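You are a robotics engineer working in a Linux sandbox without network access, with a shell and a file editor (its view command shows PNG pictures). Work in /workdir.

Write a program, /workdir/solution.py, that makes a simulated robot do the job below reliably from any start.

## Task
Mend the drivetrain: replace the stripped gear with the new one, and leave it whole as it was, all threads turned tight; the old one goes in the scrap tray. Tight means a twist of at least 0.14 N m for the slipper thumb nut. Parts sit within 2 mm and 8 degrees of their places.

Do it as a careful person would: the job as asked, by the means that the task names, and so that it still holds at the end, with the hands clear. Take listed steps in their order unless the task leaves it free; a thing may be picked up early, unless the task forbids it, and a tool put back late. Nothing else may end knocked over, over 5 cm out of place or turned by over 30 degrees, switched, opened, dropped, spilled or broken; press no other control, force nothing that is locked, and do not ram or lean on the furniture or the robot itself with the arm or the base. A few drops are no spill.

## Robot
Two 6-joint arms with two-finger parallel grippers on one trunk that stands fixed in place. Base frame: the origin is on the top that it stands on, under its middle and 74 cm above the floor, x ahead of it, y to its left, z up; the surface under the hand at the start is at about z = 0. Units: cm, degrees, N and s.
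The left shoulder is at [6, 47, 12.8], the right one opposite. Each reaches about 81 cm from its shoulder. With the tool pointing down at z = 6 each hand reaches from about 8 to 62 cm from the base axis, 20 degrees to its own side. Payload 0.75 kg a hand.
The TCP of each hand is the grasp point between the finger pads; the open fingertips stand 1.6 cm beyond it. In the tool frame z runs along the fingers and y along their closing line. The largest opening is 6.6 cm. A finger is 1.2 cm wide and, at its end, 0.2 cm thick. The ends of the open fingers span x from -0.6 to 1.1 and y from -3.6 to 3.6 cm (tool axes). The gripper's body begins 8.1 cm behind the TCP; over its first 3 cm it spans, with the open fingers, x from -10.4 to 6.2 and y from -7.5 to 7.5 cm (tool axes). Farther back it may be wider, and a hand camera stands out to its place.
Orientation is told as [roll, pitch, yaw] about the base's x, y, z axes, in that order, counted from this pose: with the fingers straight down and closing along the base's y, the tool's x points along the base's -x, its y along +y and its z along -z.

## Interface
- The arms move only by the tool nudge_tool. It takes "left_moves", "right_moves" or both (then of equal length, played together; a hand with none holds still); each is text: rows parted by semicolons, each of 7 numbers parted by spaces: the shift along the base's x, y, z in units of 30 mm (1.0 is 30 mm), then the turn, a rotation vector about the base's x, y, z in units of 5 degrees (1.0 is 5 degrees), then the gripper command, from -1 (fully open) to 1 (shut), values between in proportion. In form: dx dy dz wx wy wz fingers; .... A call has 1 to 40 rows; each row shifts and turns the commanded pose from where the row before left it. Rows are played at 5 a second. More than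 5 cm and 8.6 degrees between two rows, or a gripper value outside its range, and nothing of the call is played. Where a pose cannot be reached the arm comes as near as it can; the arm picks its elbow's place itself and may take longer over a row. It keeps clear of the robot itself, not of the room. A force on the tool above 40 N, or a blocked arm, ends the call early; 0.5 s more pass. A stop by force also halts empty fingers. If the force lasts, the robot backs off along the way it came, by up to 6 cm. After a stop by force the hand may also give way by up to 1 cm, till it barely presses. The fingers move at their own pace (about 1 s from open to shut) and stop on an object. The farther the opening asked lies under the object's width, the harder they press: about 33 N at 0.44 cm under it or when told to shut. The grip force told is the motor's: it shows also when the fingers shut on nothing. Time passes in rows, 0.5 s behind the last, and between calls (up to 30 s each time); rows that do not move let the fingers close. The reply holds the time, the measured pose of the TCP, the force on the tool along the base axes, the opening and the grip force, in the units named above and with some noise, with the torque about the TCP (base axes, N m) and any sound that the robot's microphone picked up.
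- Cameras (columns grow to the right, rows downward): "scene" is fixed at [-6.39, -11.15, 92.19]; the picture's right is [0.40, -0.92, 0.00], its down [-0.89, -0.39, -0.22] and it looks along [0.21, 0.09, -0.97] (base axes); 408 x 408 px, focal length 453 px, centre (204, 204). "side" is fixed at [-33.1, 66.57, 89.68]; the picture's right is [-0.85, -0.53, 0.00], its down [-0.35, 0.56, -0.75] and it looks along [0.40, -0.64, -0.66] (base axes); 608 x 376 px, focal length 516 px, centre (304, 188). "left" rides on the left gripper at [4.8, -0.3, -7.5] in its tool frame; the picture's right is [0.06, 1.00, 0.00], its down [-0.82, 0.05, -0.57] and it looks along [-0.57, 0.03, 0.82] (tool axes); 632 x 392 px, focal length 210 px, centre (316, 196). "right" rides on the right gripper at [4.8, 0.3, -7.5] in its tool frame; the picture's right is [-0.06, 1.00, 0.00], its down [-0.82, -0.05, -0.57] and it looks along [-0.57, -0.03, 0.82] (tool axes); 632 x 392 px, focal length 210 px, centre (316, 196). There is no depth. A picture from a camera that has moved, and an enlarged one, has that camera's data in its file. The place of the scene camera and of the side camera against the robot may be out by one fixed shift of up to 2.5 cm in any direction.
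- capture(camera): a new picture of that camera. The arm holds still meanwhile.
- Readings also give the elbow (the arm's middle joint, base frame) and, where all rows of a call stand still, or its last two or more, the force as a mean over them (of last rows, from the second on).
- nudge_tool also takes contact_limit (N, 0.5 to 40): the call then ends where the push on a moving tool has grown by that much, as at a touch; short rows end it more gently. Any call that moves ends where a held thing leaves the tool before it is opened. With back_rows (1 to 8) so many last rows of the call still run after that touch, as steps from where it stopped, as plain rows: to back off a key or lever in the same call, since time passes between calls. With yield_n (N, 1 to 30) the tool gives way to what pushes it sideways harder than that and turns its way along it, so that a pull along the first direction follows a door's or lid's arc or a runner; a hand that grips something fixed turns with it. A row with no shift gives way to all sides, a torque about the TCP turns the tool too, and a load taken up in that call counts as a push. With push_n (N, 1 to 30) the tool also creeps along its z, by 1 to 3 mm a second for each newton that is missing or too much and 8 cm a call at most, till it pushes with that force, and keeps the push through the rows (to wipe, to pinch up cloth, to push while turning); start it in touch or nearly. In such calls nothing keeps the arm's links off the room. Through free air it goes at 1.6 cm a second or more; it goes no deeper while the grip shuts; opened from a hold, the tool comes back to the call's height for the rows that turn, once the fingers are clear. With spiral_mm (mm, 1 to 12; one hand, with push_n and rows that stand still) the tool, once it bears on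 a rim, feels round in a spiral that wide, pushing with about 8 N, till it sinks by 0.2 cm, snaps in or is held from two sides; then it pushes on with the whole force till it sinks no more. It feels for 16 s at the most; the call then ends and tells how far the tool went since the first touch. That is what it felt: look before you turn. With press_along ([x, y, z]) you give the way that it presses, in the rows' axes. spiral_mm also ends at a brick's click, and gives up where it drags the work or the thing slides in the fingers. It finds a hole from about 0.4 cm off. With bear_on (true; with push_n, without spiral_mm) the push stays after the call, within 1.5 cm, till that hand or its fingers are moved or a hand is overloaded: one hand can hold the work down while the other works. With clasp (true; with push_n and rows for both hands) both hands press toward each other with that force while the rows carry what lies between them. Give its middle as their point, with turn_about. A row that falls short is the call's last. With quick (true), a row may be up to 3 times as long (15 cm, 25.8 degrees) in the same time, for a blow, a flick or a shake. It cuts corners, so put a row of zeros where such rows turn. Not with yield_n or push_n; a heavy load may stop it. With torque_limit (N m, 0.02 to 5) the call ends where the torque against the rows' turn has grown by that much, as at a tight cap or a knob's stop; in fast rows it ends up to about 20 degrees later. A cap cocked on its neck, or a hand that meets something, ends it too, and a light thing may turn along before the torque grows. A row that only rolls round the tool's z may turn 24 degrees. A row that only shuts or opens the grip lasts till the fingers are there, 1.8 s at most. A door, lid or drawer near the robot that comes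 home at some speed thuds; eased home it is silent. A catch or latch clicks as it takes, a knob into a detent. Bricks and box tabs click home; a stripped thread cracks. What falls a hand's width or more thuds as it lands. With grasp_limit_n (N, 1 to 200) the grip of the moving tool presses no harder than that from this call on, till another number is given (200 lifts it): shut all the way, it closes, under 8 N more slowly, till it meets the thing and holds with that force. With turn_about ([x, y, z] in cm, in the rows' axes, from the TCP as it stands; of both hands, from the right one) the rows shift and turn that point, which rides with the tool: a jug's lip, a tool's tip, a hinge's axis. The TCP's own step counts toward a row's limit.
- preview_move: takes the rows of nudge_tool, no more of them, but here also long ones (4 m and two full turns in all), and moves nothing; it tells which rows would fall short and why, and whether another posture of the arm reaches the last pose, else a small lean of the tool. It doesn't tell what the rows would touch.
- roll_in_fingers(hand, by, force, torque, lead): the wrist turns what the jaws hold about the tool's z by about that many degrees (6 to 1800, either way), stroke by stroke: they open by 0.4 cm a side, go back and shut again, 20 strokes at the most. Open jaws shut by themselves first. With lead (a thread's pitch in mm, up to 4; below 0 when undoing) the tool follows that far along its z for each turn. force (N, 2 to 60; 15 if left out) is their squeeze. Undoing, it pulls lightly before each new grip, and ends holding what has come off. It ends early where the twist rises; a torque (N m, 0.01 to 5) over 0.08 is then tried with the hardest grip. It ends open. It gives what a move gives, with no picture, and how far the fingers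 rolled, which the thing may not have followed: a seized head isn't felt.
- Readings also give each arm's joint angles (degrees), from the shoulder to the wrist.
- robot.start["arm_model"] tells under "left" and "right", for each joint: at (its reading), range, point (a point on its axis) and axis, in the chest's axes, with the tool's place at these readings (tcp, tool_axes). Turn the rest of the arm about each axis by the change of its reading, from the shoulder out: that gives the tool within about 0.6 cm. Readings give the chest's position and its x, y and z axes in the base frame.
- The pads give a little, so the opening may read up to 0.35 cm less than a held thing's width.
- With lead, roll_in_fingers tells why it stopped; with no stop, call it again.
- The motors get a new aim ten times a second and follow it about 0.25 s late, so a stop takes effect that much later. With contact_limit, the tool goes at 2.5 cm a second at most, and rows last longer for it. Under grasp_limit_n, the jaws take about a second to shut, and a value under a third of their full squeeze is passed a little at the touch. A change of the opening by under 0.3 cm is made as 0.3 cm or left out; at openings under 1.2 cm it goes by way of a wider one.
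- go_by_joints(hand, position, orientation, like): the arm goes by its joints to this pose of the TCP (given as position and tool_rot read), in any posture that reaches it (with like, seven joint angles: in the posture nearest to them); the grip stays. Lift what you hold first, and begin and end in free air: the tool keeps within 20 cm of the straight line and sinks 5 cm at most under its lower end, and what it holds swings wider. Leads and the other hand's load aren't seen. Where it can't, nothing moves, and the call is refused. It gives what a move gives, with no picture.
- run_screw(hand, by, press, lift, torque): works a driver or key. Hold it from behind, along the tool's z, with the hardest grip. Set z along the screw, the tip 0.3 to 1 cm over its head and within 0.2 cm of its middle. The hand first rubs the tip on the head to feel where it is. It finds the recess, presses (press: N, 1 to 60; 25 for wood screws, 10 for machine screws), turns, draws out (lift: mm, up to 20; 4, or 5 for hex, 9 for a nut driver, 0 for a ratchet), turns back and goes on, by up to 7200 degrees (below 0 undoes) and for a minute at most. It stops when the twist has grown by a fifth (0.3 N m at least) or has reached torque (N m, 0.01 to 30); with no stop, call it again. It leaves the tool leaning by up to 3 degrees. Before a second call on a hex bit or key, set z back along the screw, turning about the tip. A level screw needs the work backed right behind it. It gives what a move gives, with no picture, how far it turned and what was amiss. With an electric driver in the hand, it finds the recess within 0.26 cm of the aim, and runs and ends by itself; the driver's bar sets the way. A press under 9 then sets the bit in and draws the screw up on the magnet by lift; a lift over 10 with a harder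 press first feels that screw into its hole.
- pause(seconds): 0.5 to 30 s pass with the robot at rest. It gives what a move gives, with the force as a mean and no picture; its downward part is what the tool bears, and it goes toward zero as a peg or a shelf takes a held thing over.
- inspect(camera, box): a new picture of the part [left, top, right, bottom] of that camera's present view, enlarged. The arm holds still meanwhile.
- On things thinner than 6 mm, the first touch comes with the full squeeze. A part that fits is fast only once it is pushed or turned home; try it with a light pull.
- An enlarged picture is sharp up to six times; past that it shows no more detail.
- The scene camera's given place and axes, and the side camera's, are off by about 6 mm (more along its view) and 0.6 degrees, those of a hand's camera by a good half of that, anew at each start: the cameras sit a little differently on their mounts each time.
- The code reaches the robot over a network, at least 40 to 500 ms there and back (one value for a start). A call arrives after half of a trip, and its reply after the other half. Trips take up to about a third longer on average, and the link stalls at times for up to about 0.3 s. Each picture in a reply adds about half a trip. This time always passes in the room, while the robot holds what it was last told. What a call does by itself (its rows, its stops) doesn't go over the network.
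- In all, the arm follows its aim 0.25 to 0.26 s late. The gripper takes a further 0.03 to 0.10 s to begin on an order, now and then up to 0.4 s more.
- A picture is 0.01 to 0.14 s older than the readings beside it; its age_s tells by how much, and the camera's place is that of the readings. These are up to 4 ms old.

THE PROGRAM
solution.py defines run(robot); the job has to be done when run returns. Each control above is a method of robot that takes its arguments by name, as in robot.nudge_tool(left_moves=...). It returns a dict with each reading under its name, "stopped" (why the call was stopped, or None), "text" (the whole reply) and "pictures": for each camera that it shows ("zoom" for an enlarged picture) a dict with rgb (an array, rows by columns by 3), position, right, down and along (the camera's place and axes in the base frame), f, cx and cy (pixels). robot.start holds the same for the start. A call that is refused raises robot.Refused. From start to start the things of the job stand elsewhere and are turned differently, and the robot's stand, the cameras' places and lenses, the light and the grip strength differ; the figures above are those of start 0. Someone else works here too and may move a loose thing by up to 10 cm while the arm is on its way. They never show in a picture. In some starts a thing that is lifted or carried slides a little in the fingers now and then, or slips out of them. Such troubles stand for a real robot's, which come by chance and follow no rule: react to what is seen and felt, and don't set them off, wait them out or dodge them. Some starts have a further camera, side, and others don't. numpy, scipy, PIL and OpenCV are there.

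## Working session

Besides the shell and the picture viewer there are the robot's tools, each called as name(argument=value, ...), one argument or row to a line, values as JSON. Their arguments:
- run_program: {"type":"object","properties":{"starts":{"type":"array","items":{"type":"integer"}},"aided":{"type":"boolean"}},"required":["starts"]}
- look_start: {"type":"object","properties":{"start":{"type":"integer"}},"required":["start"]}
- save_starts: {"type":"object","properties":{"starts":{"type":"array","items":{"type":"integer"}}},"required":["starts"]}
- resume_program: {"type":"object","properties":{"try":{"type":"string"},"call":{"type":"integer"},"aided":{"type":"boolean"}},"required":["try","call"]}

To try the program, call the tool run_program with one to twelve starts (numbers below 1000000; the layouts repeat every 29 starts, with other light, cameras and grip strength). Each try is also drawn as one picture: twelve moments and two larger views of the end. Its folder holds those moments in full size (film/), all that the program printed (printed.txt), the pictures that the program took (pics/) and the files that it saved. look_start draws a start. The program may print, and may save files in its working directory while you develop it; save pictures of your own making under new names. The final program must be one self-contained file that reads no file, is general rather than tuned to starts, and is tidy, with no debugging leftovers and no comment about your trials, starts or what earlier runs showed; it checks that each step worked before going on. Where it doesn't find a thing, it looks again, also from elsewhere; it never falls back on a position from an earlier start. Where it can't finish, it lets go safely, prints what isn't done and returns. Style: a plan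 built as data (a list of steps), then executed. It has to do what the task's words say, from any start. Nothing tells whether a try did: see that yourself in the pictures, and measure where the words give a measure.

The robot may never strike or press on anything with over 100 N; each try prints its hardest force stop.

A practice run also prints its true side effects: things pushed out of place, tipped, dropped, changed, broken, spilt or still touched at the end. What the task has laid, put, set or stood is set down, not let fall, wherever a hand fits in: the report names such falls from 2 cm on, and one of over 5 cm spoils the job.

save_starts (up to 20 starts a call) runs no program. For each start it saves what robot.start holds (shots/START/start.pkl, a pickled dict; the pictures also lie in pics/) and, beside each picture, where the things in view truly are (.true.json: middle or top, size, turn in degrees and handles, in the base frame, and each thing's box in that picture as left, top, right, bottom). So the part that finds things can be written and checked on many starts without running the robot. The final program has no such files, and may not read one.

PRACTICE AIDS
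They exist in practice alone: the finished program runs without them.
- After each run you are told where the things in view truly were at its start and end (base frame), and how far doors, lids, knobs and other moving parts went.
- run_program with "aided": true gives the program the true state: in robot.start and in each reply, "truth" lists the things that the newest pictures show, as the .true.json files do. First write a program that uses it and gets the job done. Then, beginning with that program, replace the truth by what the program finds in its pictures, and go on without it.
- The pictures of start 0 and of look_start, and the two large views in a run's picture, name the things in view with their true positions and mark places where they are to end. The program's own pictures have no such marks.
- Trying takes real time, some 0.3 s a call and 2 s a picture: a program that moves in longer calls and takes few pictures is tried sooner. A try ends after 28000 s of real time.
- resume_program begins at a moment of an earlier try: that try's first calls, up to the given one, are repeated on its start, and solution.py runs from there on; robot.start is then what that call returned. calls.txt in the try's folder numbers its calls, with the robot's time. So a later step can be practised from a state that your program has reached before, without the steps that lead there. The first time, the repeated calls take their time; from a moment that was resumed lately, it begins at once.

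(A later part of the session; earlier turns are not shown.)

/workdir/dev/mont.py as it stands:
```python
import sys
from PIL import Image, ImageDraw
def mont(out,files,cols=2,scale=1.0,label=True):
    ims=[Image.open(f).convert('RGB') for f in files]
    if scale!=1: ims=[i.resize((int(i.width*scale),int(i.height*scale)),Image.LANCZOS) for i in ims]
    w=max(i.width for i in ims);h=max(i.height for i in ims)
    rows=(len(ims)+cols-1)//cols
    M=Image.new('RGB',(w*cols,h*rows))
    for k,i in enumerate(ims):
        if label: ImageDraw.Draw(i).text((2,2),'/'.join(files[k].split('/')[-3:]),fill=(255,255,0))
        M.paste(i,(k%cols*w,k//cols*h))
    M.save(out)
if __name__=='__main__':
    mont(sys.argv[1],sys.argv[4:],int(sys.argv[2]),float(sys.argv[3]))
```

```bash
cd /workdir && sed -n '5,62p' runs/024_start15/printed.txt | cut -c1-190; tail -12 runs/024_start15/printed.txt | cut -c1-190
```

```text
   go r [21.4 -4.  22. ] in 1.0 n 2  [-0.13 -0.01  0.18  0.19 -0.    0.43]
  see v001 r motor unit [11.86 -2.32 -0.  ] lean [-0. -0.] yaw -91.2 share 0.99 192 tilt [ 1.8 -0.3]
stroke -64.0 36.0
   go r [12.1 -2.8 14.5] in 1.0 n 1  [ 0.17  0.08  0.03  0.96  0.7  -0.1 ]
  see v002 r motor unit [11.63 -2.96  0.06] lean [-0. -0.] yaw -90.8 share 0.96 159 tilt [ 0.8 -1.9]
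   go r [11.9 -3.5 12.2] in 0.15 n 2  [-0.02  0.06  0.13 -0.18 -0.21 -0.18]
  see v003 r motor unit [11.68 -2.96  0.06] lean [-0.  0.] yaw -90.8 share 0.94 148 tilt [ 1. -2.]
c18 t27 air [ 0.24 -0.01 -0.01] r [11.885 -3.023 11.131] yaw -39.2 lean 30.4 J1 68.5 F [ -5. -10.  -2.] Mz -0.05 gap 3.91 mot[11.7, -4.4, 4.5] y-87 t0 sli[11.6, -2.8, 9.2] y-87 t0
c19 t28 air [0.25 0.04 0.06] r [11.898 -2.97  11.199] yaw -14.9 lean 31.2 J1 67.6 F [ -4. -11.  -1.] Mz -0.17 gap 3.91 mot[11.7, -4.4, 4.5] y-87 t0 sli[11.6, -2.8, 9.2] y-87 t0
c20 t30 air [0.33 0.12 0.08] r [11.973 -2.885 11.223] yaw 10.1 lean 31.6 J1 69.4 F [ -5. -14.  -2.] Mz -0.12 gap 3.91 mot[11.7, -4.4, 4.5] y-87 t0 sli[11.6, -2.8, 9.2] y-87 t0
c21 t32 air [0.22 0.2  0.1 ] r [11.862 -2.812 11.237] yaw 35.3 lean 31.9 J1 72.9 F [ -6. -18.  -2.] Mz -0.07 gap 3.91 mot[11.7, -4.4, 4.5] y-87 t0 sli[11.6, -2.8, 9.2] y-87 t0
  see v004 r motor unit [11.68 -2.95  0.15] lean [0. 0.] yaw -90.8 share 1.00 142 tilt [2.  1.1]
c23 t34 air [ 0.22 -0.06 -0.02] r [12.027 -2.855 11.243] yaw 10.6 lean 33.4 J1 69.4 F [ 6. 16. -1.] Mz 0.15 gap 3.91 mot[11.7, -4.4, 4.5] y-87 t0 sli[11.6, -2.8, 9.2] y-87 t0
c24 t36 air [ 0.17 -0.05  0.12] r [11.987 -2.848 11.383] yaw -14.3 lean 32.5 J1 68.2 F [ 5. 13. -1.] Mz 0.13 gap 3.91 mot[11.7, -4.4, 4.5] y-87 t0 sli[11.6, -2.8, 9.2] y-87 t0
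c25 t38 air [ 0.3  -0.06  0.22] r [12.109 -2.86  11.476] yaw -39.5 lean 31.7 J1 69.5 F [ 5. 12. -1.] Mz 0.11 gap 3.91 mot[11.7, -4.4, 4.5] y-87 t0 sli[11.6, -2.8, 9.2] y-87 t0
c26 t40 air [ 0.22 -0.06  0.34] r [12.031 -2.853 11.603] yaw -64.7 lean 31.5 J1 74.2 F [ 4. 11. -1.] Mz 0.04 gap 3.91 mot[11.7, -4.4, 4.5] y-87 t0 sli[11.6, -2.8, 9.2] y-87 t0
  see v005 r motor unit [11.63 -2.93  0.03] lean [0. 0.] yaw -90.9 share 0.96 146 tilt [ 0.7 -2.2]
   go r [11.9 -3.4 10.6] in 0.2 n 2  [-0.01  0.05  0.11  0.04 -0.33  0.16]
  grasp nut [-0.05 -0.01 -0.97] lean [0. 0.] yaw -26.6 gap 1.99
c31 t47 turn [0.01 0.02 0.03] r [11.674 -2.95   9.529] yaw -39.5 lean 30.2 J1 68.7 F [ -5. -12.   1.] Mz -0.12 gap 1.99 mot[11.7, -4.4, 4.5] y-87 t0 sli[11.6, -2.8, 9.2] y-62 t0
c32 t48 turn [0.04 0.   0.07] r [11.702 -2.961  9.565] yaw -15.5 lean 30.8 J1 67.9 F [ -4. -12.   1.] Mz -0.18 gap 1.97 mot[11.7, -4.4, 4.5] y-87 t0 sli[11.6, -2.8, 9.2] y-37 t0
c33 t50 turn [ 0.08 -0.01  0.08] r [11.744 -2.979  9.578] yaw 9.8 lean 31.1 J1 69.8 F [ -4. -15.   1.] Mz -0.14 gap 1.97 mot[11.7, -4.4, 4.5] y-87 t0 sli[11.6, -2.8, 9.2] y-11 t0
c34 t52 turn [ 0.12 -0.01  0.06] r [11.777 -2.979  9.561] yaw 34.5 lean 31.4 J1 73.2 F [ -4. -18.   2.] Mz -0.1 gap 1.97 mot[11.7, -4.4, 4.5] y-87 t0 sli[11.6, -2.8, 9.2] y14 t0
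c36 t57 back [0.04 0.06 0.29] r [11.697 -2.904  9.788] yaw -64.1 lean 29.0 J1 72.6 F [ 4. 12. -1.] Mz 0.04 gap 3.89 mot[11.7, -4.4, 4.5] y-87 t0 sli[11.6, -2.8, 9.2] y14 t0
  see v006 r motor unit [11.62 -2.92  0.08] lean [0. 0.] yaw -90.8 share 0.96 138 tilt [ 1.1 -2.1]
  grasp nut [-0.07 -0.03 -1.17] lean [0. 0.] yaw -26.8 gap 2.02
c39 t63 turn [0.12 0.04 0.08] r [11.788 -2.94   9.855] yaw 35.3 lean 31.7 J1 73.4 F [ -6. -23.   2.] Mz -0.06 gap 1.97 mot[11.7, -4.4, 4.5] y-87 t0 sli[11.6, -2.8, 9.2] y107 t0
c41 t68 back [0.4  0.17 0.18] r [12.068 -2.802  9.954] yaw -64.3 lean 28.6 J1 72.3 F [ 4. 12. -2.] Mz 0.05 gap 3.89 mot[11.7, -4.4, 4.5] y-87 t0 sli[11.6, -2.8, 9.2] y107 t0
  see v007 r motor unit [11.62 -2.89  0.05] lean [0. 0.] yaw -90.9 share 0.94 136 tilt [ 1.  -2.1]
   go r [11.9 -3.4 10.6] in 0.2 n 1  [-0.01  0.1  -0.   -0.17  0.24  0.28]
  grasp nut [-0.1   0.01 -1.12] lean [ 0. -0.] yaw -26.4 gap 2.04
c45 t74 turn [-0.03  0.08  0.01] r [11.633 -2.905  9.73 ] yaw -39.4 lean 30.3 J1 68.9 F [ -5. -12.   2.] Mz -0.09 gap 1.97 mot[11.7, -4.4, 4.5] y-87 t0 sli[11.6, -2.8, 9.2] y123 t0
c46 t76 turn [0.   0.04 0.05] r [11.662 -2.949  9.766] yaw -15.1 lean 30.9 J1 68.0 F [ -5. -14.   2.] Mz -0.16 gap 1.97 mot[11.7, -4.4, 4.5] y-87 t0 sli[11.6, -2.8, 9.2] y146 t0
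c47 t78 turn [0.05 0.05 0.06] r [11.707 -2.936  9.781] yaw 10.0 lean 31.4 J1 69.7 F [ -6. -16.   0.] Mz -0.15 gap 1.97 mot[11.7, -4.4, 4.5] y-87 t0 sli[11.6, -2.8, 9.3] y171 t0
c48 t80 turn [0.07 0.01 0.09] r [11.728 -2.982  9.814] yaw 34.3 lean 31.6 J1 73.1 F [ -6. -19.   0.] Mz -0.13 gap 1.97 mot[11.7, -4.4, 4.5] y-87 t0 sli[11.6, -2.8, 9.3] y-165 t0
c50 t85 back [0.25 0.16 0.26] r [11.91  -2.826  9.979] yaw -64.3 lean 29.2 J1 72.7 F [ 5. 12. -1.] Mz 0.09 gap 3.86 mot[11.7, -4.4, 4.5] y-87 t0 sli[11.6, -2.8, 9.3] y-165 t0
  see v008 r motor unit [11.63 -2.89  0.02] lean [-0.  0.] yaw -90.9 share 0.95 138 tilt [ 1.  -2.1]
   go r [11.9 -3.4 10.6] in 0.2 n 1  [-0.02 -0.    0.05 -0.06  0.36  0.23]
  grasp nut [ 0.01 -0.02 -1.08] lean [0. 0.] yaw -26.6 gap 2.04
c54 t92 turn [ 0.04 -0.15  0.09] r [11.682 -3.021  9.755] yaw 35.2 lean 31.8 J1 73.3 F [ -6. -22.   1.] Mz -0.06 gap 1.97 mot[11.7, -4.4, 4.5] y-87 t0 sli[11.6, -2.8, 9.3] y-74 t0
c56 t97 back [0.21 0.05 0.25] r [11.848 -2.817  9.919] yaw -64.4 lean 29.1 J1 72.8 F [ 5. 10. -2.] Mz 0.02 gap 3.86 mot[11.7, -4.4, 4.5] y-87 t0 sli[11.6, -2.8, 9.3] y-74 t0
  see v009 r motor unit [11.61 -2.91  0.1 ] lean [-0.  0.] yaw -90.8 share 0.94 136 tilt [ 1.1 -2.2]
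   go r [11.9 -3.4 10.7] in 0.2 n 1  [-0.04  0.02  0.08 -0.12  0.41 -0.07]
  grasp nut [-0.13 -0.07 -1.06] lean [0. 0.] yaw -26.6 gap 2.04
c60 t104 turn [0.05 0.03 0.09] r [11.78  -2.96   9.835] yaw 35.0 lean 31.8 J1 73.2 F [ -6. -20.  -0.] Mz -0.14 gap 1.97 mot[11.7, -4.4, 4.5] y-87 t0 sli[11.6, -2.8, 9.3] y16 t0
c62 t109 back [0.24 0.23 0.16] r [11.965 -2.765  9.911] yaw -64.2 lean 29.3 J1 72.5 F [ 4. 11. -1.] Mz 0.06 gap 3.89 mot[11.7, -4.4, 4.5] y-87 t0 sli[11.6, -2.8, 9.3] y16 t0
  see v010 r motor unit [11.63 -2.91  0.06] lean [0. 0.] yaw -90.8 share 0.94 135 tilt [ 1.  -2.1]
   go r [11.9 -3.4 10.7] in 0.2 n 1  [-0.07  0.14 -0.01  0.18  0.3   0.33]
  grasp nut [-0.22 -0.03 -1.12] lean [-0. -0.] yaw -26.2 gap 2.04
c66 t117 turn [0.12 0.23 0.07] r [11.876 -2.863  9.855] yaw 34.7 lean 31.8 J1 73.0 F [ -4. -14.   1.] Mz -0.17 gap 1.97 mot[11.7, -4.4, 4.5] y-87 t0 sli[11.6, -2.8, 9.3] y106 t0
c68 t122 back [0.09 0.24 0.32] r [11.847 -2.855 10.101] yaw -63.9 lean 29.3 J1 72.7 F [ 4. 12. -1.] Mz 0.02 gap 3.89 mot[11.7, -4.4, 4.5] y-87 t0 sli[11.6, -2.8, 9.3] y106 t0
  see v011 r motor unit [11.66 -2.92  0.07] lean [-0.  0.] yaw -90.8 share 0.95 139 tilt [ 1.  -2.1]
   go r [11.9 -3.4 10.8] in 0.2 n 1  [-0.07  0.04  0.03  0.44  0.17  0.43]
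  grasp nut [-0.1  -0.01 -1.06] lean [0. 0.] yaw -26.4 gap 2.04
c72 t129 turn [0.04 0.05 0.13] r [11.744 -2.957  9.892] yaw 34.5 lean 31.5 J1 73.2 F [ -6. -19.   1.] Mz -0.11 gap 1.97 mot[11.7, -4.4, 4.5] y-87 t0 sli[11.6, -2.8, 9.3] y-164 t0
c74 t134 back [0.25 0.2  0.25] r [11.957 -2.801 10.017] yaw -64.2 lean 28.9 J1 72.6 F [ 5. 12. -2.] Mz 0.03 gap 3.89 mot[11.7, -4.4, 4.5] y-87 t0 sli[11.6, -2.8, 9.3] y-164 t0
  see v012 r motor unit [11.6  -2.92  0.06] lean [-0.  0.] yaw -90.9 share 0.94 137 tilt [ 1.  -2.1]
   go r [11.8 -3.4 10.8] in 0.2 n 1  [ 0.07  0.03  0.05  0.18 -0.37 -0.02]
   go r [11.9 -3.4 11. ] in 0.2 n 1  [-0.09  0.11  0.04  0.57  0.22  0.39]
  grasp nut [-0.12 -0.03 -1.09] lean [-0.  0.] yaw -26.6 gap 2.04
c172 t333 turn [0.1  0.04 0.12] r [11.789 -2.935 10.184] yaw 34.6 lean 31.7 J1 73.1 F [ -6. -19.  -0.] Mz -0.12 gap 1.97 mot[11.7, -4.4, 4.5] y-87 t0 sli[11.6, -2.8, 9.7] y-164 t0
c176 t342 back [0.28 0.05 0.27] r [11.962 -2.921 10.339] yaw -64.1 lean 29.1 J1 72.4 F [ 4. 13. -0.] Mz 0.07 gap 3.89 mot[11.7, -4.4, 4.5] y-87 t0 sli[11.6, -2.8, 9.7] y-164 t0
  see v028 r motor unit [11.61 -2.92  0.06] lean [-0.  0.] yaw -90.9 share 0.95 138 tilt [ 1.  -2.1]
   go r [11.8 -3.4 11.1] in 0.2 n 1  [-0.03  0.03  0.04  0.3   0.64  0.28]
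  grasp nut [-0.12 -0.05 -1.1 ] lean [ 0. -0.] yaw -26.5 gap 2.04
c180 t350 turn [0.07 0.1  0.09] r [11.781 -2.903 10.243] yaw 35.1 lean 31.6 J1 73.1 F [ -5. -18.   0.] Mz -0.09 gap 1.97 mot[11.7, -4.4, 4.5] y-87 t0 sli[11.6, -2.7, 9.7] y-74 t0
  load v029 nut [-0.04 -0.03 -1.14] lean [-0.8  1.5] yaw -26.5 share 0.88 70 gap 1.97 mot[11.7, -4.4, 4.5] y-87 t0 sli[11.6, -2.5, 10.7] y-74 t0
6.6090205728218
===== off c183 t353 mot[11.7, -4.4, 4.5] y-87 t0 sli[11.6, -2.5, 10.7] y-74 t0
..............................................................................................................................................................................................
```

```bash
cd /workdir && sed -n '7,32p' runs/024_start0/printed.txt | cut -c1-220; python dev/mont.py dev/m.png 2 1 runs/024_start15/v006*.jpg runs/024_start15/v004*.jpg runs/024_start15/v029*.jpg runs/024_start15/v002*.jpg
```

```text
stroke -89.0 61.0
   go r [18.6 -1.  14.5] in 1.0 n 1  [ 0.22  0.39  0.28  2.53  1.4  -0.02]
  see v002 r motor unit [18.92 -0.35  0.52] lean [ 0. -0.] yaw -69.9 share 0.97 168 tilt [-2.6 -1.2]
   go r [18.9 -0.9 12.7] in 0.15 n 1  [-0.03  0.06  0.06  0.32  0.05  0.2 ]
  see v003 r motor unit [19.05 -0.37  0.54] lean [0. 0.] yaw -70.2 share 0.97 159 tilt [-2.6 -1. ]
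c17 t23 air [ 0.01 -0.01 -0.11] r [18.963 -0.425 11.55 ] yaw -52.2 lean 30.3 J1 62.0 F [ -7. -10.  -2.] Mz -0.06 gap 3.89 mot[19.8, -2.2, 4.5] y-69 t0 sli[19.3, -0.7, 9.2] y-69 t0
c18 t25 air [ 0.32  0.11 -0.04] r [19.272 -0.302 11.621] yaw -15.0 lean 31.3 J1 60.9 F [ -8. -13.  -2.] Mz -0.14 gap 3.89 mot[19.8, -2.2, 4.5] y-69 t0 sli[19.3, -0.7, 9.2] y-69 t0
c19 t27 air [ 0.13  0.25 -0.  ] r [19.082 -0.166 11.664] yaw 22.4 lean 31.7 J1 65.1 F [-10. -20.  -3.] Mz -0.08 gap 3.89 mot[19.8, -2.2, 4.5] y-69 t0 sli[19.3, -0.7, 9.2] y-69 t0
  !! c20 None None ['right hand out of reach, approached as far as the arm can: row 4 (row 4: joint 5 at its end (1 is at the shoulder); short by 0.2 cm and 4.0 degrees)']
c20 t28 air [ 0.25  0.77 -0.64] r [19.197  0.352 11.024] yaw 41.0 lean 30.6 J1 68.1 F [-12. -25. -12.] Mz -0.98 gap 3.89 mot[19.8, -2.2, 4.5] y-69 t0 sli[19.3, -0.7, 9.2] y-69 t0
  see v004 r motor unit [18.71 -0.41  0.13] lean [ 0. -0.] yaw -68.7 share 1.00 162 tilt [-2.9 -2.5]
c22 t30 air [ 0.07 -0.69  0.51] r [19.291 -0.342 11.521] yaw 4.3 lean 30.2 J1 62.8 F [10. 21.  1.] Mz 0.12 gap 3.89 mot[19.8, -2.2, 4.5] y-69 t0 sli[19.3, -0.7, 9.2] y-69 t0
c23 t32 air [-0.01 -0.68  0.67] r [19.216 -0.337 11.688] yaw -33.1 lean 28.8 J1 60.8 F [ 8. 14. -0.] Mz 0.16 gap 3.89 mot[19.8, -2.2, 4.5] y-69 t0 sli[19.3, -0.7, 9.2] y-69 t0
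c24 t34 air [ 0.11 -0.67  0.89] r [19.329 -0.321 11.903] yaw -71.2 lean 28.3 J1 63.7 F [ 7. 12.  0.] Mz 0.07 gap 3.89 mot[19.8, -2.2, 4.5] y-69 t0 sli[19.3, -0.7, 9.2] y-69 t0
c25 t36 air [ 0.32 -0.79  0.86] r [19.54  -0.44  11.874] yaw -106.9 lean 28.5 J1 71.8 F [ 4. 14. -0.] Mz 0.02 gap 3.89 mot[19.8, -2.2, 4.5] y-69 t0 sli[19.3, -0.7, 9.2] y-69 t0
  see v005 r motor unit [18.91 -0.41  0.47] lean [-0.  0.] yaw -70.0 share 0.97 140 tilt [-2.5 -1.2]
   go r [18.9 -1.  11. ] in 0.2 n 1  [ 0.12 -0.    0.12  0.19 -0.26  0.04]
  grasp nut [-0.09 -0.2  -0.93] lean [-0.  0.] yaw 19.4 gap 2.01
c29 t41 turn [0.06 0.22 0.06] r [19.168 -0.281  9.97 ] yaw -52.0 lean 30.3 J1 61.9 F [-5. -4. -3.] Mz -0.19 gap 1.98 mot[19.8, -2.2, 4.5] y-69 t0 sli[19.3, -0.7, 9.2] y-31 t0
c30 t43 turn [-0.14  0.3  -0.01] r [18.965 -0.201  9.899] yaw -14.7 lean 31.2 J1 61.3 F [ -7. -10.  -4.] Mz -0.19 gap 1.98 mot[19.8, -2.2, 4.5] y-69 t0 sli[19.3, -0.7, 9.2] y6 t0
c31 t45 turn [-0.35  0.24 -0.25] r [18.759 -0.256  9.661] yaw 23.5 lean 32.4 J1 65.5 F [ -8. -15.  -1.] Mz -0.14 gap 1.98 mot[19.8, -2.2, 4.5] y-69 t0 sli[19.3, -0.7, 9.2] y44 t0
  !! c32 stopped in row 6 (right hand): the force on the tool passed its limit at 40 N (the readings are from after the stop); the commanded pose is now the measured one None ['right hand out of reach, approached as far 
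c32 t47 turn [ 0.16  0.84 -0.5 ] r [19.264  0.339  9.408] yaw 48.9 lean 30.0 J1 69.2 F [11. 27.  4.] Mz 0.0 gap 1.98 mot[19.9, -2.2, 4.5] y-69 t0 sli[19.3, -0.7, 9.2] y72 t0
c34 t53 back [0.07 0.52 0.34] r [19.175  0.018 10.249] yaw -88.8 lean 26.9 J1 69.6 F [ 4. 13.  0.] Mz 0.11 gap 3.86 mot[19.9, -2.2, 4.5] y-69 t0 sli[19.3, -0.7, 9.2] y72 t0
  see v006 r motor unit [19.02 -0.25  0.52] lean [ 0. -0.] yaw -70.1 share 0.97 156 tilt [-2.6 -1. ]
   go r [19.  -0.8 11.1] in 0.2 n 1  [-0.1   0.06 -0.02  0.15 -0.22  0.24]
```

View /workdir/dev/m.png

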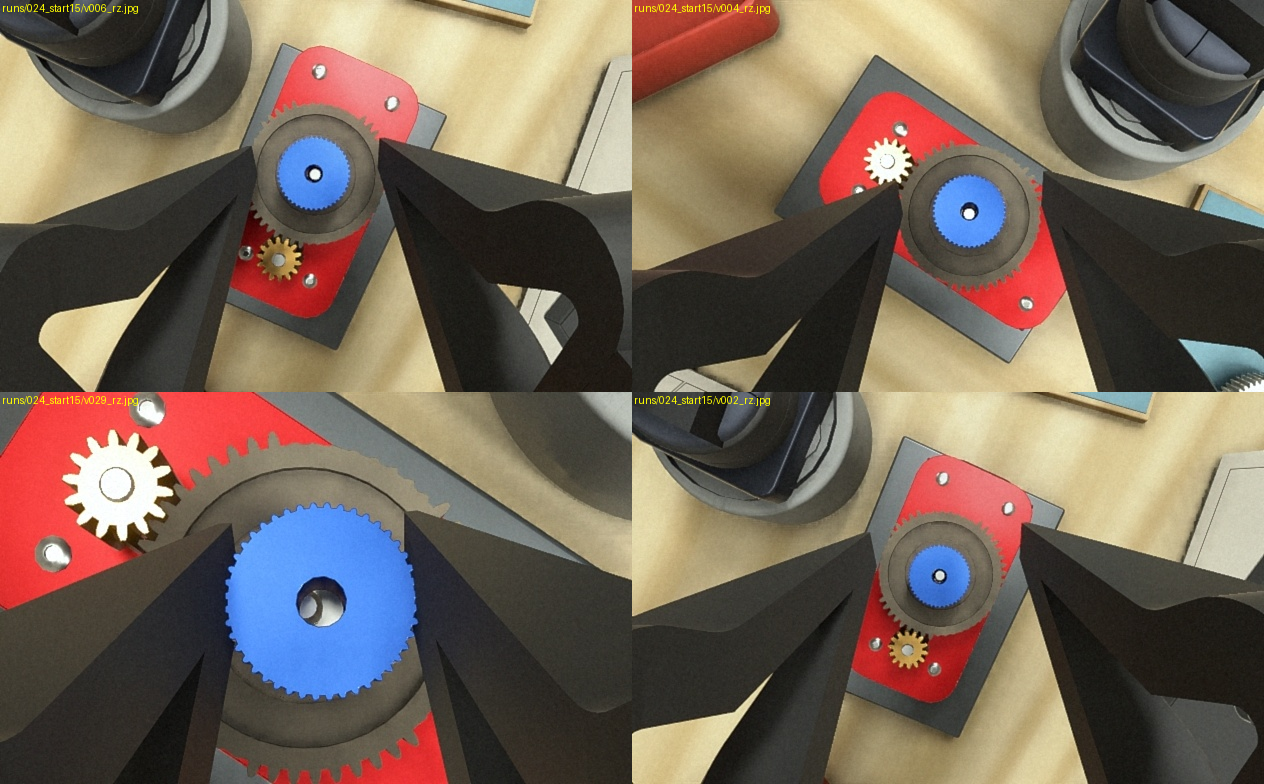

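```bash
cd /workdir && wc -l src/*.py dev/*.py && cat src/10_geometry.py src/20_shapes.py
```

```text
    82 src/10_geometry.py
    76 src/20_shapes.py
   162 src/30_vision.py
    98 src/35_things.py
   202 src/40_hand.py
   118 src/50_handling.py
   118 src/60_job.py
    27 dev/ba1.py
    24 dev/ba2.py
    28 dev/base0.py
    26 dev/c1.py
    24 dev/c2.py
    24 dev/c3.py
    15 dev/c4.py
    46 dev/common.py
    79 dev/dbg.py
    32 dev/e.py
    29 dev/e1.py
    19 dev/f1.py
    55 dev/f2.py
    30 dev/j1.py
    22 dev/lay.py
   935 dev/lib.py
    14 dev/mont.py
    10 dev/plot.py
    17 dev/tab.py
    70 dev/trk0.py
    19 dev/vis0.py
  2401 total
"""Mend the drivetrain: nut off, stripped gear to the scrap tray, new gear on, nut on and tight.

The arm's readings are millimetres and degrees off, so every grasp and every fit is steered by the
hand's own camera: outline models of the parts are fitted to its pictures, and the camera's seat on
the hand is found from the fingertips.  Units are cm, degrees and N; poses are 4 x 4 matrices.
"""
from collections import namedtuple

import cv2
import numpy as np
from scipy.ndimage import gaussian_filter1d
from scipy.spatial.transform import Rotation

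inv, norm = np.linalg.inv, np.linalg.norm


class Trouble(Exception):
    """A step did not work."""


# ---------------------------------------------------------------------------------------- geometry

DOWN = np.diag([-1.0, 1.0, -1.0])  # tool axes with the fingers straight down, at zero yaw
PINCH = np.array([0.0, 0.0, 1.1])  # the point between the pads where parts are held, in tool axes
UP = np.array([0.0, 0.0, 1.0])


def pose(rotation=np.eye(3), place=(0, 0, 0)):
    result = np.eye(4)
    result[:3, :3], result[:3, 3] = rotation, place
    return result


def turn(vector):
    return Rotation.from_rotvec(np.array(vector, float), degrees=True).as_matrix()


def turn_vector(rotation):
    return Rotation.from_matrix(rotation).as_rotvec(degrees=True)


def upright(place, yaw=0.0):
    return pose(turn([0, 0, yaw]), place)


def reaching(place, yaw=0.0, lean=0.0):
    """The tool's pose with its pinch point at a place, leaning about the fingers' closing line."""
    rotation = turn([0, 0, yaw]) @ turn([0, lean, 0]) @ DOWN
    return pose(rotation, np.array(place) - rotation @ PINCH)


def shifted(frame, shift):
    return pose(frame[:3, :3], frame[:3, 3] + shift)


def apply(frame, points):
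    return np.asarray(points, float) @ frame[:3, :3].T + frame[:3, 3]


def difference(goal, now):
    """The shift and the turn vector that lead from one pose to another."""
    return np.r_[goal[:3, 3] - now[:3, 3], turn_vector(goal[:3, :3] @ now[:3, :3].T)]


def yaw_of(frame):
    return float(np.degrees(np.arctan2(-frame[0, 1], frame[1, 1])))


def lean_of(frame):
    return float(np.degrees(np.arccos(min(1.0, abs(frame[2, 2])))))


def levelling(frame):
    """The least rotation that stands the frame's z axis upright."""
    axis = np.cross(frame[:3, 2], [0, 0, 1])
    return turn(axis / max(norm(axis), 1e-9) * np.degrees(np.arctan2(norm(axis), frame[2, 2])))


def wrapped(angle, period=360.0):
    return (angle + period / 2) % period - period / 2


# ------------------------------------------------------------------------------ shapes of the parts

# A shape is a list of upright prisms.  Each has outline points with outward normals, a height range,
# and the mix of R, G and B that falls on leaving it (None: the prism only hides what lies below it).
# "teeth" is the pitch of a toothed outline, below 0 where it follows the roots instead of the tips;
# "face" is "far" where only the far top edge shows well.
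Prism = namedtuple("Prism", "xy normals low high colour teeth face", defaults=(0.0, "all"))

RED, GREY_ON_RED, GREY_ON_WOOD = (1, -1.3, 0), (-1, 1.3, 0), (-1, -0.3, 0.6)
OWN, HOLE = -1.0, 1.0  # in place of a mix: the sign of the distance from the colour of the part's top


def circle(radius, count, centre=(0, 0)):
    angles = np.arange(count) * 2 * np.pi / count
    normals = np.c_[np.cos(angles), np.sin(angles)]
    return normals * radius + centre, normals


def polygon(corners, spacing, margin=0.03):
    points, normals = [], []
    for a, b in zip(corners, np.roll(corners, -1, 0)):
        count = max(2, round(norm(b - a) / spacing))
        along = margin + (1 - 2 * margin) * (np.arange(count) + 0.5) / count
        points.append(a + along[:, None] * (b - a))
        normals.append(np.tile([b[1] - a[1], a[0] - b[0]] / norm(b - a), (count, 1)))
    return np.vstack(points), np.vstack(normals)


def rectangle(middle, length, width, spacing, radius=0.0):
    corners = []
    for k, (sx, sy) in enumerate([(1, 1), (-1, 1), (-1, -1), (1, -1)]):
        for angle in np.radians(90 * k + np.array([0, 30, 60, 90] if radius else [0])):
            corners.append((middle + sx * (length / 2 - radius) + radius * np.cos(angle),
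                            sy * (width / 2 - radius) + radius * np.sin(angle)))
    return polygon(np.array(corners), spacing)


GEAR_RADIUS, GEAR_WIDTH, GEAR_HEIGHT = 2.6, 5.0, 1.0  # the width is what the fingers feel
NUT_RADIUS, NUT_HEIGHT = 1.09, 1.4
BASE_TOP, PLATE_TOP, GEAR_SEAT, BOSS_TOP, NUT_SEAT, STUD_TOP = 1.5, 7.0, 7.5, 8.4, 8.5, 9.1
PINION_X = 3.25
PITCH, THREAD_TURNS = 0.08, 6.25
TRAY_FLOOR, TRAY_RIM = 0.4, 2.8

# The motor unit: origin on the bench under the shaft, x toward the pinion and a flat of the hub.
MOTOR_SHAPE = [
    Prism(*rectangle(0.505, 10.2, 5.19, 0.25, 1.16), 6.79, PLATE_TOP, RED),
    Prism(*rectangle(1.62, 14.97, 9.96, 0.4), 0.05, 1.49, GREY_ON_WOOD),
    Prism(*rectangle(0.5, 10.6, 5.4, 2.0), BASE_TOP, 6.79, None),
    Prism(*circle(0.9, 12, (PINION_X, 0)), 7.1, 8.6, None),
    Prism(*circle(GEAR_RADIUS, 24), GEAR_SEAT, NUT_SEAT, None),
    Prism(*circle(NUT_RADIUS, 12), NUT_SEAT, NUT_SEAT + NUT_HEIGHT, None),
] + [Prism(*circle(0.28, 10, (x, side * y)), PLATE_TOP, PLATE_TOP + 0.05, GREY_ON_RED)
     for x, y in ((-3.6, 1.5), (4.0, 1.4)) for side in (-1, 1)]

# Loose things: origin in the middle of the underside; a gear's x points to a flat of its bore.
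NUT_SHAPE = [
    Prism(*circle(NUT_RADIUS, 64), 0.0, NUT_HEIGHT, OWN, 0.17, "far"),
    Prism(*circle(0.27, 16), NUT_HEIGHT, NUT_HEIGHT, HOLE),
]
GEAR_SHAPE = [
    Prism(*circle(GEAR_RADIUS, 80), 0.0, GEAR_HEIGHT, OWN, 0.33, "far"),
    Prism(*polygon(circle(0.75, 12)[0][1::2], 0.13, 0.12), GEAR_HEIGHT, GEAR_HEIGHT, HOLE),
]
STRIPPED_SHAPE = [Prism(*circle(2.4, 80), 0.0, GEAR_HEIGHT, OWN, -0.33, "far"), GEAR_SHAPE[1]]
TRAY_SHAPE = [Prism(*rectangle(0.0, 13.0, 12.0, 0.4, 0.9), TRAY_RIM - 0.2, TRAY_RIM - 0.1, RED)]

# One finger at the widest opening, in tool axes, as the hand's camera sees its outline:
# outer edge, end, inner edge.
WIDEST, FINGERTIP = 6.6, 1.6
FINGER_EDGES = np.array([[(1.309, 4.206, -0.5), (0.835, 3.454, 1.6)],
                         [(0.835, 3.303, 1.6), (-0.153, 3.303, 1.6)],
                         [(-0.153, 3.303, 1.6), (-1.45, 3.621, -2.5)]])
FINGER_ROOT = np.array([(2.3, 6.4, -4.5), (-1.9, 3.3, -4.5), (-1.9, 6.4, -4.5)])
```

```bash
cd /workdir && cat src/30_vision.py src/35_things.py
```

```text
# ------------------------------------------------------------------------------------------- vision

Fit = namedtuple("Fit", "pose share count")  # share of the visible outline that was met, and its points
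MAP_CELL = 0.25


def told_camera(picture):
    axes = np.array([picture["right"], picture["down"], picture["along"]], float).T
    return pose(Rotation.from_matrix(axes).as_matrix(), picture["position"])


class View:
    """A picture, the pose of its camera, and the point clouds of bodies that block its view."""

    def __init__(self, picture, camera, blockers=()):
        self.rgb = np.asarray(picture["rgb"], np.float32)
        self.f, self.centre = float(picture["f"]), np.array([picture["cx"], picture["cy"]], float)
        self.camera, self.blockers = camera, list(blockers)

    def project(self, points):
        q = apply(inv(self.camera), points)
        return q[..., :2] / np.maximum(q[..., 2:], 0.1) * self.f + self.centre

    def sample(self, pixels):
        flat = (pixels.reshape(len(pixels), -1, 2) - 0.5).astype(np.float32)
        values = cv2.remap(self.rgb, flat, None, cv2.INTER_LINEAR, borderMode=cv2.BORDER_REPLICATE)
        return values.reshape(pixels.shape[:-1] + (3,))

    def shows(self, pixels, blockers=(), margin=3):
        """Which pixels lie in the picture and clear of the blocking bodies."""
        height, width = self.rgb.shape[:2]
        mask = np.zeros((height, width), np.uint8)
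        for cloud in self.blockers + list(blockers):
            hull = cv2.convexHull(np.clip(self.project(cloud), -9000, 9000).astype(np.int32))
            cv2.fillConvexPoly(mask, hull, 1)
            cv2.polylines(mask, [hull], True, 1, 2 * margin)
        u, v = pixels[..., 0], pixels[..., 1]
        inside = (u > margin) & (u < width - margin) & (v > margin) & (v < height - margin)
        return inside & (mask[np.clip(v, 0, height - 1).astype(int), np.clip(u, 0, width - 1).astype(int)] == 0)

    def from_above(self, middle, height, half_size):
        """The picture redrawn as a map of a level plane: colours, what is seen, and each cell's place."""
        steps = np.arange(-half_size, half_size + MAP_CELL / 2, MAP_CELL)
        x, y = np.meshgrid(middle[0] + steps, middle[1] + steps)
        places = np.dstack([x, y, np.full(x.shape, height)])
        pixels = self.project(places)
        return self.sample(pixels), self.shows(pixels, margin=1), places


def cloud_of(prism, frame, widened=1.0):
    rings = [np.c_[prism.xy * widened, np.full(len(prism.xy), z)] for z in (prism.low, prism.high)]
    return apply(frame, np.vstack(rings))


def image_normals(view, points, tangents, outward):
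    """Pixels of outline points, with the outline's unit tangent and outward normal in the picture."""
    pixels = view.project(points)
    along = view.project(points + 0.01 * tangents) - pixels
    along /= np.maximum(norm(along, axis=1, keepdims=True), 1e-9)
    across = np.c_[along[:, 1], -along[:, 0]]
    across *= np.sign(((view.project(points + 0.01 * outward) - pixels) * across).sum(1))[:, None]
    return pixels, along, across


def find_edges(view, pixels, along, across, colour, reach, teeth=0.0, own=None):
    """Searches across an outline for the steepest fall of a colour mix."""
    offsets = np.arange(-reach - 2, reach + 2.01, 0.5)
    sideways = np.linspace(-1, 1, 9 if teeth else 3) * max(1.0, 0.55 * abs(teeth))
    grid = (pixels[:, None, None] + offsets[None, :, None, None] * across[:, None, None]
            + sideways[None, None, :, None] * along[:, None, None])
    rgb = view.sample(grid)
    mix = colour * norm(rgb - own, axis=-1) if colour in (OWN, HOLE) else rgb @ np.array(colour, np.float32)
    profile = mix.max(2) if teeth > 0 else mix.min(2) if teeth < 0 else mix.mean(2)
    fall = -gaussian_filter1d(profile, 1.5, axis=1, order=1)[:, 3:-3]
    best = fall.argmax(1)
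    peak = np.clip(best, 1, fall.shape[1] - 2)
    a, b, c = (fall[np.arange(len(pixels)), peak + k] for k in (-1, 0, 1))
    offset = offsets[3:-3][peak] + 0.25 * (a - c) / np.minimum(a - 2 * b + c, -1e-6)
    return pixels + offset[:, None] * across, (best == peak) & (b > 2.0)


def match_outline(view, shape, frame, reach):
    """For the visible outline of a shape: its points, the edges found for them, the edges' normals."""
    eye = apply(inv(frame), view.camera[:3, 3])
    top = view.project(apply(frame, np.c_[0.65 * shape[0].xy, np.full(len(shape[0].xy), shape[0].high)]))
    own, matches = np.median(view.sample(top), 0), []
    for prism in shape:
        if prism.colour is None:
            continue
        near = ((eye[:2] - prism.xy) * prism.normals).sum(1) > 0
        points = np.c_[prism.xy, np.where(near, prism.low, prism.high)]
        outward = np.c_[prism.normals, np.zeros(len(points))] @ frame[:3, :3].T
        pixels, along, across = image_normals(view, apply(frame, points), np.cross(frame[:3, 2], outward), outward)
        above = [cloud_of(other, frame) for other in shape
                 if other.low >= prism.high - 0.01 and other.high > other.low + 0.1]
        keep = view.shows(pixels, above) & ~(near & (prism.face == "far"))
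        if keep.any():
            teeth = prism.teeth * view.f / norm(eye - points[0])
            edges, met = find_edges(view, pixels[keep], along[keep], across[keep], prism.colour, reach, teeth, own)
            matches.append((points[keep], edges, across[keep], met))
    return [np.concatenate(column) for column in zip(*matches)]


def solve_pose(view, frame, points, edges, normals, guess, doubt, scale):
    """Robust least squares on the distances to the edges, held to the guess within the given doubt."""
    pivot = points.mean(0)

    def moved(base, x):
        return base @ pose(place=pivot) @ pose(turn(x[3:]), x[:3]) @ pose(place=-pivot)

    def misses(candidate):
        return ((view.project(apply(candidate, points)) - edges) * normals).sum(1)

    stiffness = np.diag(1 / np.square(doubt))
    for _ in range(6):
        miss = misses(frame)
        slope = np.array([(misses(moved(frame, 1e-3 * axis)) - miss) * 1e3 for axis in np.eye(6)]).T
        weighted = slope.T / (1 + (miss / scale) ** 2)
        drift = inv(guess) @ frame
        drift = np.r_[apply(drift, pivot) - pivot, turn_vector(drift[:3, :3])]
        frame = moved(frame, -np.linalg.solve(weighted @ slope + stiffness, weighted @ miss + stiffness @ drift))
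    return frame, misses(frame)


def fit_shape(view, shape, guess, reach, doubt=(1, 1, 1, 4, 4, 10)):
    """Fits a shape to the picture's edges, from a guess that is up to reach (cm) off."""
    depth = norm(apply(guess, [0, 0, shape[0].high]) - view.camera[:3, 3])
    frame, pixels = guess, max(3.0, reach * view.f / depth)
    for pixels in list(np.geomspace(pixels, 3.0, 5)) + [3.0]:
        match = match_outline(view, shape, frame, pixels)
        if not match or match[3].sum() < 8:
            return Fit(guess, 0.0, 0)
        points, edges, normals, met = match
        frame, miss = solve_pose(view, frame, points[met], edges[met], normals[met], guess, doubt, pixels / 5)
    count = int((abs(miss) < 1.2).sum())
    return Fit(frame, count / len(met), count)


def fit_fingertips(view):
    """The tool's pose and the share of the open fingers' outline met, in a view given in tool axes."""
    points, tangents = [], []
    for side in (1, -1):
        for (a, b), ends in zip(FINGER_EDGES * [1, side, 1], ((0, 0.9), (0.15, 0.85), (0.05, 1))):
            points.append(a + np.linspace(*ends, 14)[:, None] * (b - a))
            tangents.append(np.tile(side * (b - a) / norm(b - a), (14, 1)))
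    points, tangents = np.vstack(points), np.vstack(tangents)
    outward = np.cross(points - view.camera[:3, 3], tangents)
    pixels, along, across = image_normals(view, points, tangents, outward)
    steps = np.arange(-0.9, 0.91, 0.06)
    shifts = np.stack(np.meshgrid(steps, steps, np.arange(-1.4, 1.41, 0.2)), -1).reshape(-1, 3) @ view.camera[:3, :3].T
    pixels = view.project(points + shifts[:, None])
    step = np.log(view.sample(pixels + 1.5 * across)[..., 0] + 10) - np.log(view.sample(pixels - 1.5 * across)[..., 0] + 10)
    frame = pose(place=shifts[np.clip(step, 0, 0.4).mean(1).argmax()])
    for reach in (4, 3, 2):
        pixels, along, across = image_normals(view, apply(frame, points), tangents, outward)
        edges, met = find_edges(view, pixels, along, across, (-1, 0, 0), reach)
        if met.sum() < 8:
            return Fit(np.eye(4), 0.0, 0)
        frame, miss = solve_pose(view, frame, points[met], edges[met], across[met], np.eye(4), (1, 1, 1, 0.1, 0.1, 0.1), 0.6)
    return Fit(frame, float((abs(miss) < 0.8).sum() / len(points)), int(met.sum()))


# ------------------------------------------------------------------------------- finding the things

def redness(rgb, bench):
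    return ((rgb[..., 0] - rgb[..., 1:].max(-1)) / (rgb[..., 0] + 15) - 0.3) / 0.2


def blueness(rgb, bench):
    return ((rgb[..., 2] - np.maximum(rgb[..., 0], 0.9 * rgb[..., 1])) / (rgb[..., 2] + 15) - 0.22) / 0.15


def whiteness(rgb, bench):
    return np.minimum((rgb.min(-1) / (rgb.max(-1) + 1) - 0.7) / 0.1, (rgb.max(-1) / bench - 0.55) / 0.15)


def darkness(rgb, bench):
    return np.minimum((rgb.min(-1) / (rgb.max(-1) + 1) - 0.4) / 0.1, (0.68 - rgb.max(-1) / bench) / 0.12)


def plate_template(x, y):
    plate = (abs(x - 0.5) < 5.1) & (abs(y) < 2.6)
    band = (abs(x - 0.5) < 6.3) & (abs(y) < 3.8) & ~plate
    radius = np.hypot(x, y)
    return 1.0 * (plate & (radius > 2.6) & (np.hypot(x - PINION_X, y) > 0.9)) - 0.7 * band - 1.0 * (radius < 1.2)


def tray_template(x, y):
    outside = np.maximum(abs(x) - 6.5, abs(y) - 6.0)
    return 1.0 * ((outside < 0) & (outside > -2.5)) - 1.0 * ((outside >= 0) & (outside < 1.5))


def disc_template(radius):
    return lambda x, y: 1.0 * (np.hypot(x, y) < radius) - 1.0 * (abs(np.hypot(x, y) - 1.25 * radius) < 0.2 * radius)


# A thing is sought by matching its template to the evidence of its colour on level maps, for each
# height that it may stand at.  "yaws" are tried in matching, "twins" are the turns that look alike.
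Thing = namedtuple("Thing", "name shape evidence template size heights yaws twins")

MOTOR = Thing("motor unit", MOTOR_SHAPE, redness, plate_template, 8.0, [0], range(0, 180, 5), [0, 180])
TRAY = Thing("scrap tray", TRAY_SHAPE, redness, tray_template, 11.0, [0], range(0, 180, 10), [0, 90])
NUT = Thing("nut", NUT_SHAPE, blueness, disc_template(NUT_RADIUS), 1.8, [0.5, 8], [0], [0])
NEW_GEAR = Thing("new gear", GEAR_SHAPE, whiteness, disc_template(GEAR_RADIUS), 4.0, [1, 8], [0], [0, 20, 40])
OLD_GEAR = NEW_GEAR._replace(name="stripped gear", shape=STRIPPED_SHAPE, evidence=darkness)


def best_matches(evidence, places, thing):
    """The best places and yaws of a thing's template on a map."""
    steps = np.arange(-thing.size, thing.size + MAP_CELL / 2, MAP_CELL)
    x, y = np.meshgrid(steps, steps)
    scores = []
    for yaw in np.radians(thing.yaws):
        kernel = thing.template(x * np.cos(yaw) + y * np.sin(yaw), y * np.cos(yaw) - x * np.sin(yaw))
        scores.append(cv2.filter2D(evidence, -1, kernel / kernel[kernel > 0].sum(), borderType=cv2.BORDER_CONSTANT))
    score, which = np.max(scores, 0), np.argmax(scores, 0)
    for _ in range(3):
        at = np.unravel_index(score.argmax(), score.shape)
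        if score[at] > 0.25:
            yield places[at][:2], thing.yaws[which[at]]
        score[norm(places - places[at], axis=-1) < 0.5 * thing.size] = -1


def refine(view, thing, guess, reach):
    """The thing's pose near a guess, or None if the picture does not bear it out."""
    doubt = (1, 1, 1, 4, 4, 10) if thing is MOTOR or thing is TRAY else (1, 1, 1, 1, 1, 20)
    fit = fit_shape(view, thing.shape, fit_shape(view, thing.shape, guess, reach, doubt).pose, reach / 3, doubt)
    return fit if fit.share > 0.65 and fit.count > (60 if thing is MOTOR else 25) and lean_of(fit.pose) < 15 else None


def detect(view, thing, middle, half_size):
    """The best fit of a thing anywhere in a square of the bench, or None."""
    fits = []
    for height in thing.heights:
        rgb, seen, places = view.from_above(middle, height + thing.shape[0].high, half_size)
        evidence = np.clip(thing.evidence(rgb, np.percentile(view.rgb[::8, ::8, 0], 80)), 0, 1) * seen
        for place, yaw in best_matches(evidence, places, thing):
            for twin in thing.twins:
                guess = upright([*place, height], yaw + twin)
                if thing is MOTOR:
                    guess = guess @ pose(place=(-0.5 * bool(twin), 0, 0))
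                    guess = fit_shape(view, MOTOR_SHAPE[:1] + MOTOR_SHAPE[3:6], guess, 1.2, (2, 2, 2, 1, 1, 10)).pose
                fit = refine(view, thing, guess, min(1.0, 0.25 * thing.size))
                if fit and abs(fit.pose[2, 3] - height) < 3.5:
                    fits.append(fit)
    return max(fits, key=lambda fit: fit.share, default=None)


def bare_spot(view, middle, allowed):
    """The place on the bare bench with the most room around it, and that room."""
    rgb, seen, places = view.from_above(middle, 0.0, 20.0)
    shade = cv2.blur(rgb, (3, 3)) + 1
    bench = np.median(shade[seen], 0)
    hue = norm(shade / shade.sum(-1, keepdims=True) - bench / bench.sum(), axis=-1)
    bare = seen & (hue < 0.06) & (shade.sum(-1) > 0.5 * bench.sum())
    room = cv2.distanceTransform(np.pad(bare, 1).astype(np.uint8), cv2.DIST_L2, 5)[1:-1, 1:-1] * MAP_CELL * allowed(places)
    at = np.unravel_index((np.minimum(room, 6.0) - 0.05 * norm(places[..., :2] - middle, axis=-1)).argmax(), room.shape)
    return places[at], room[at]
```

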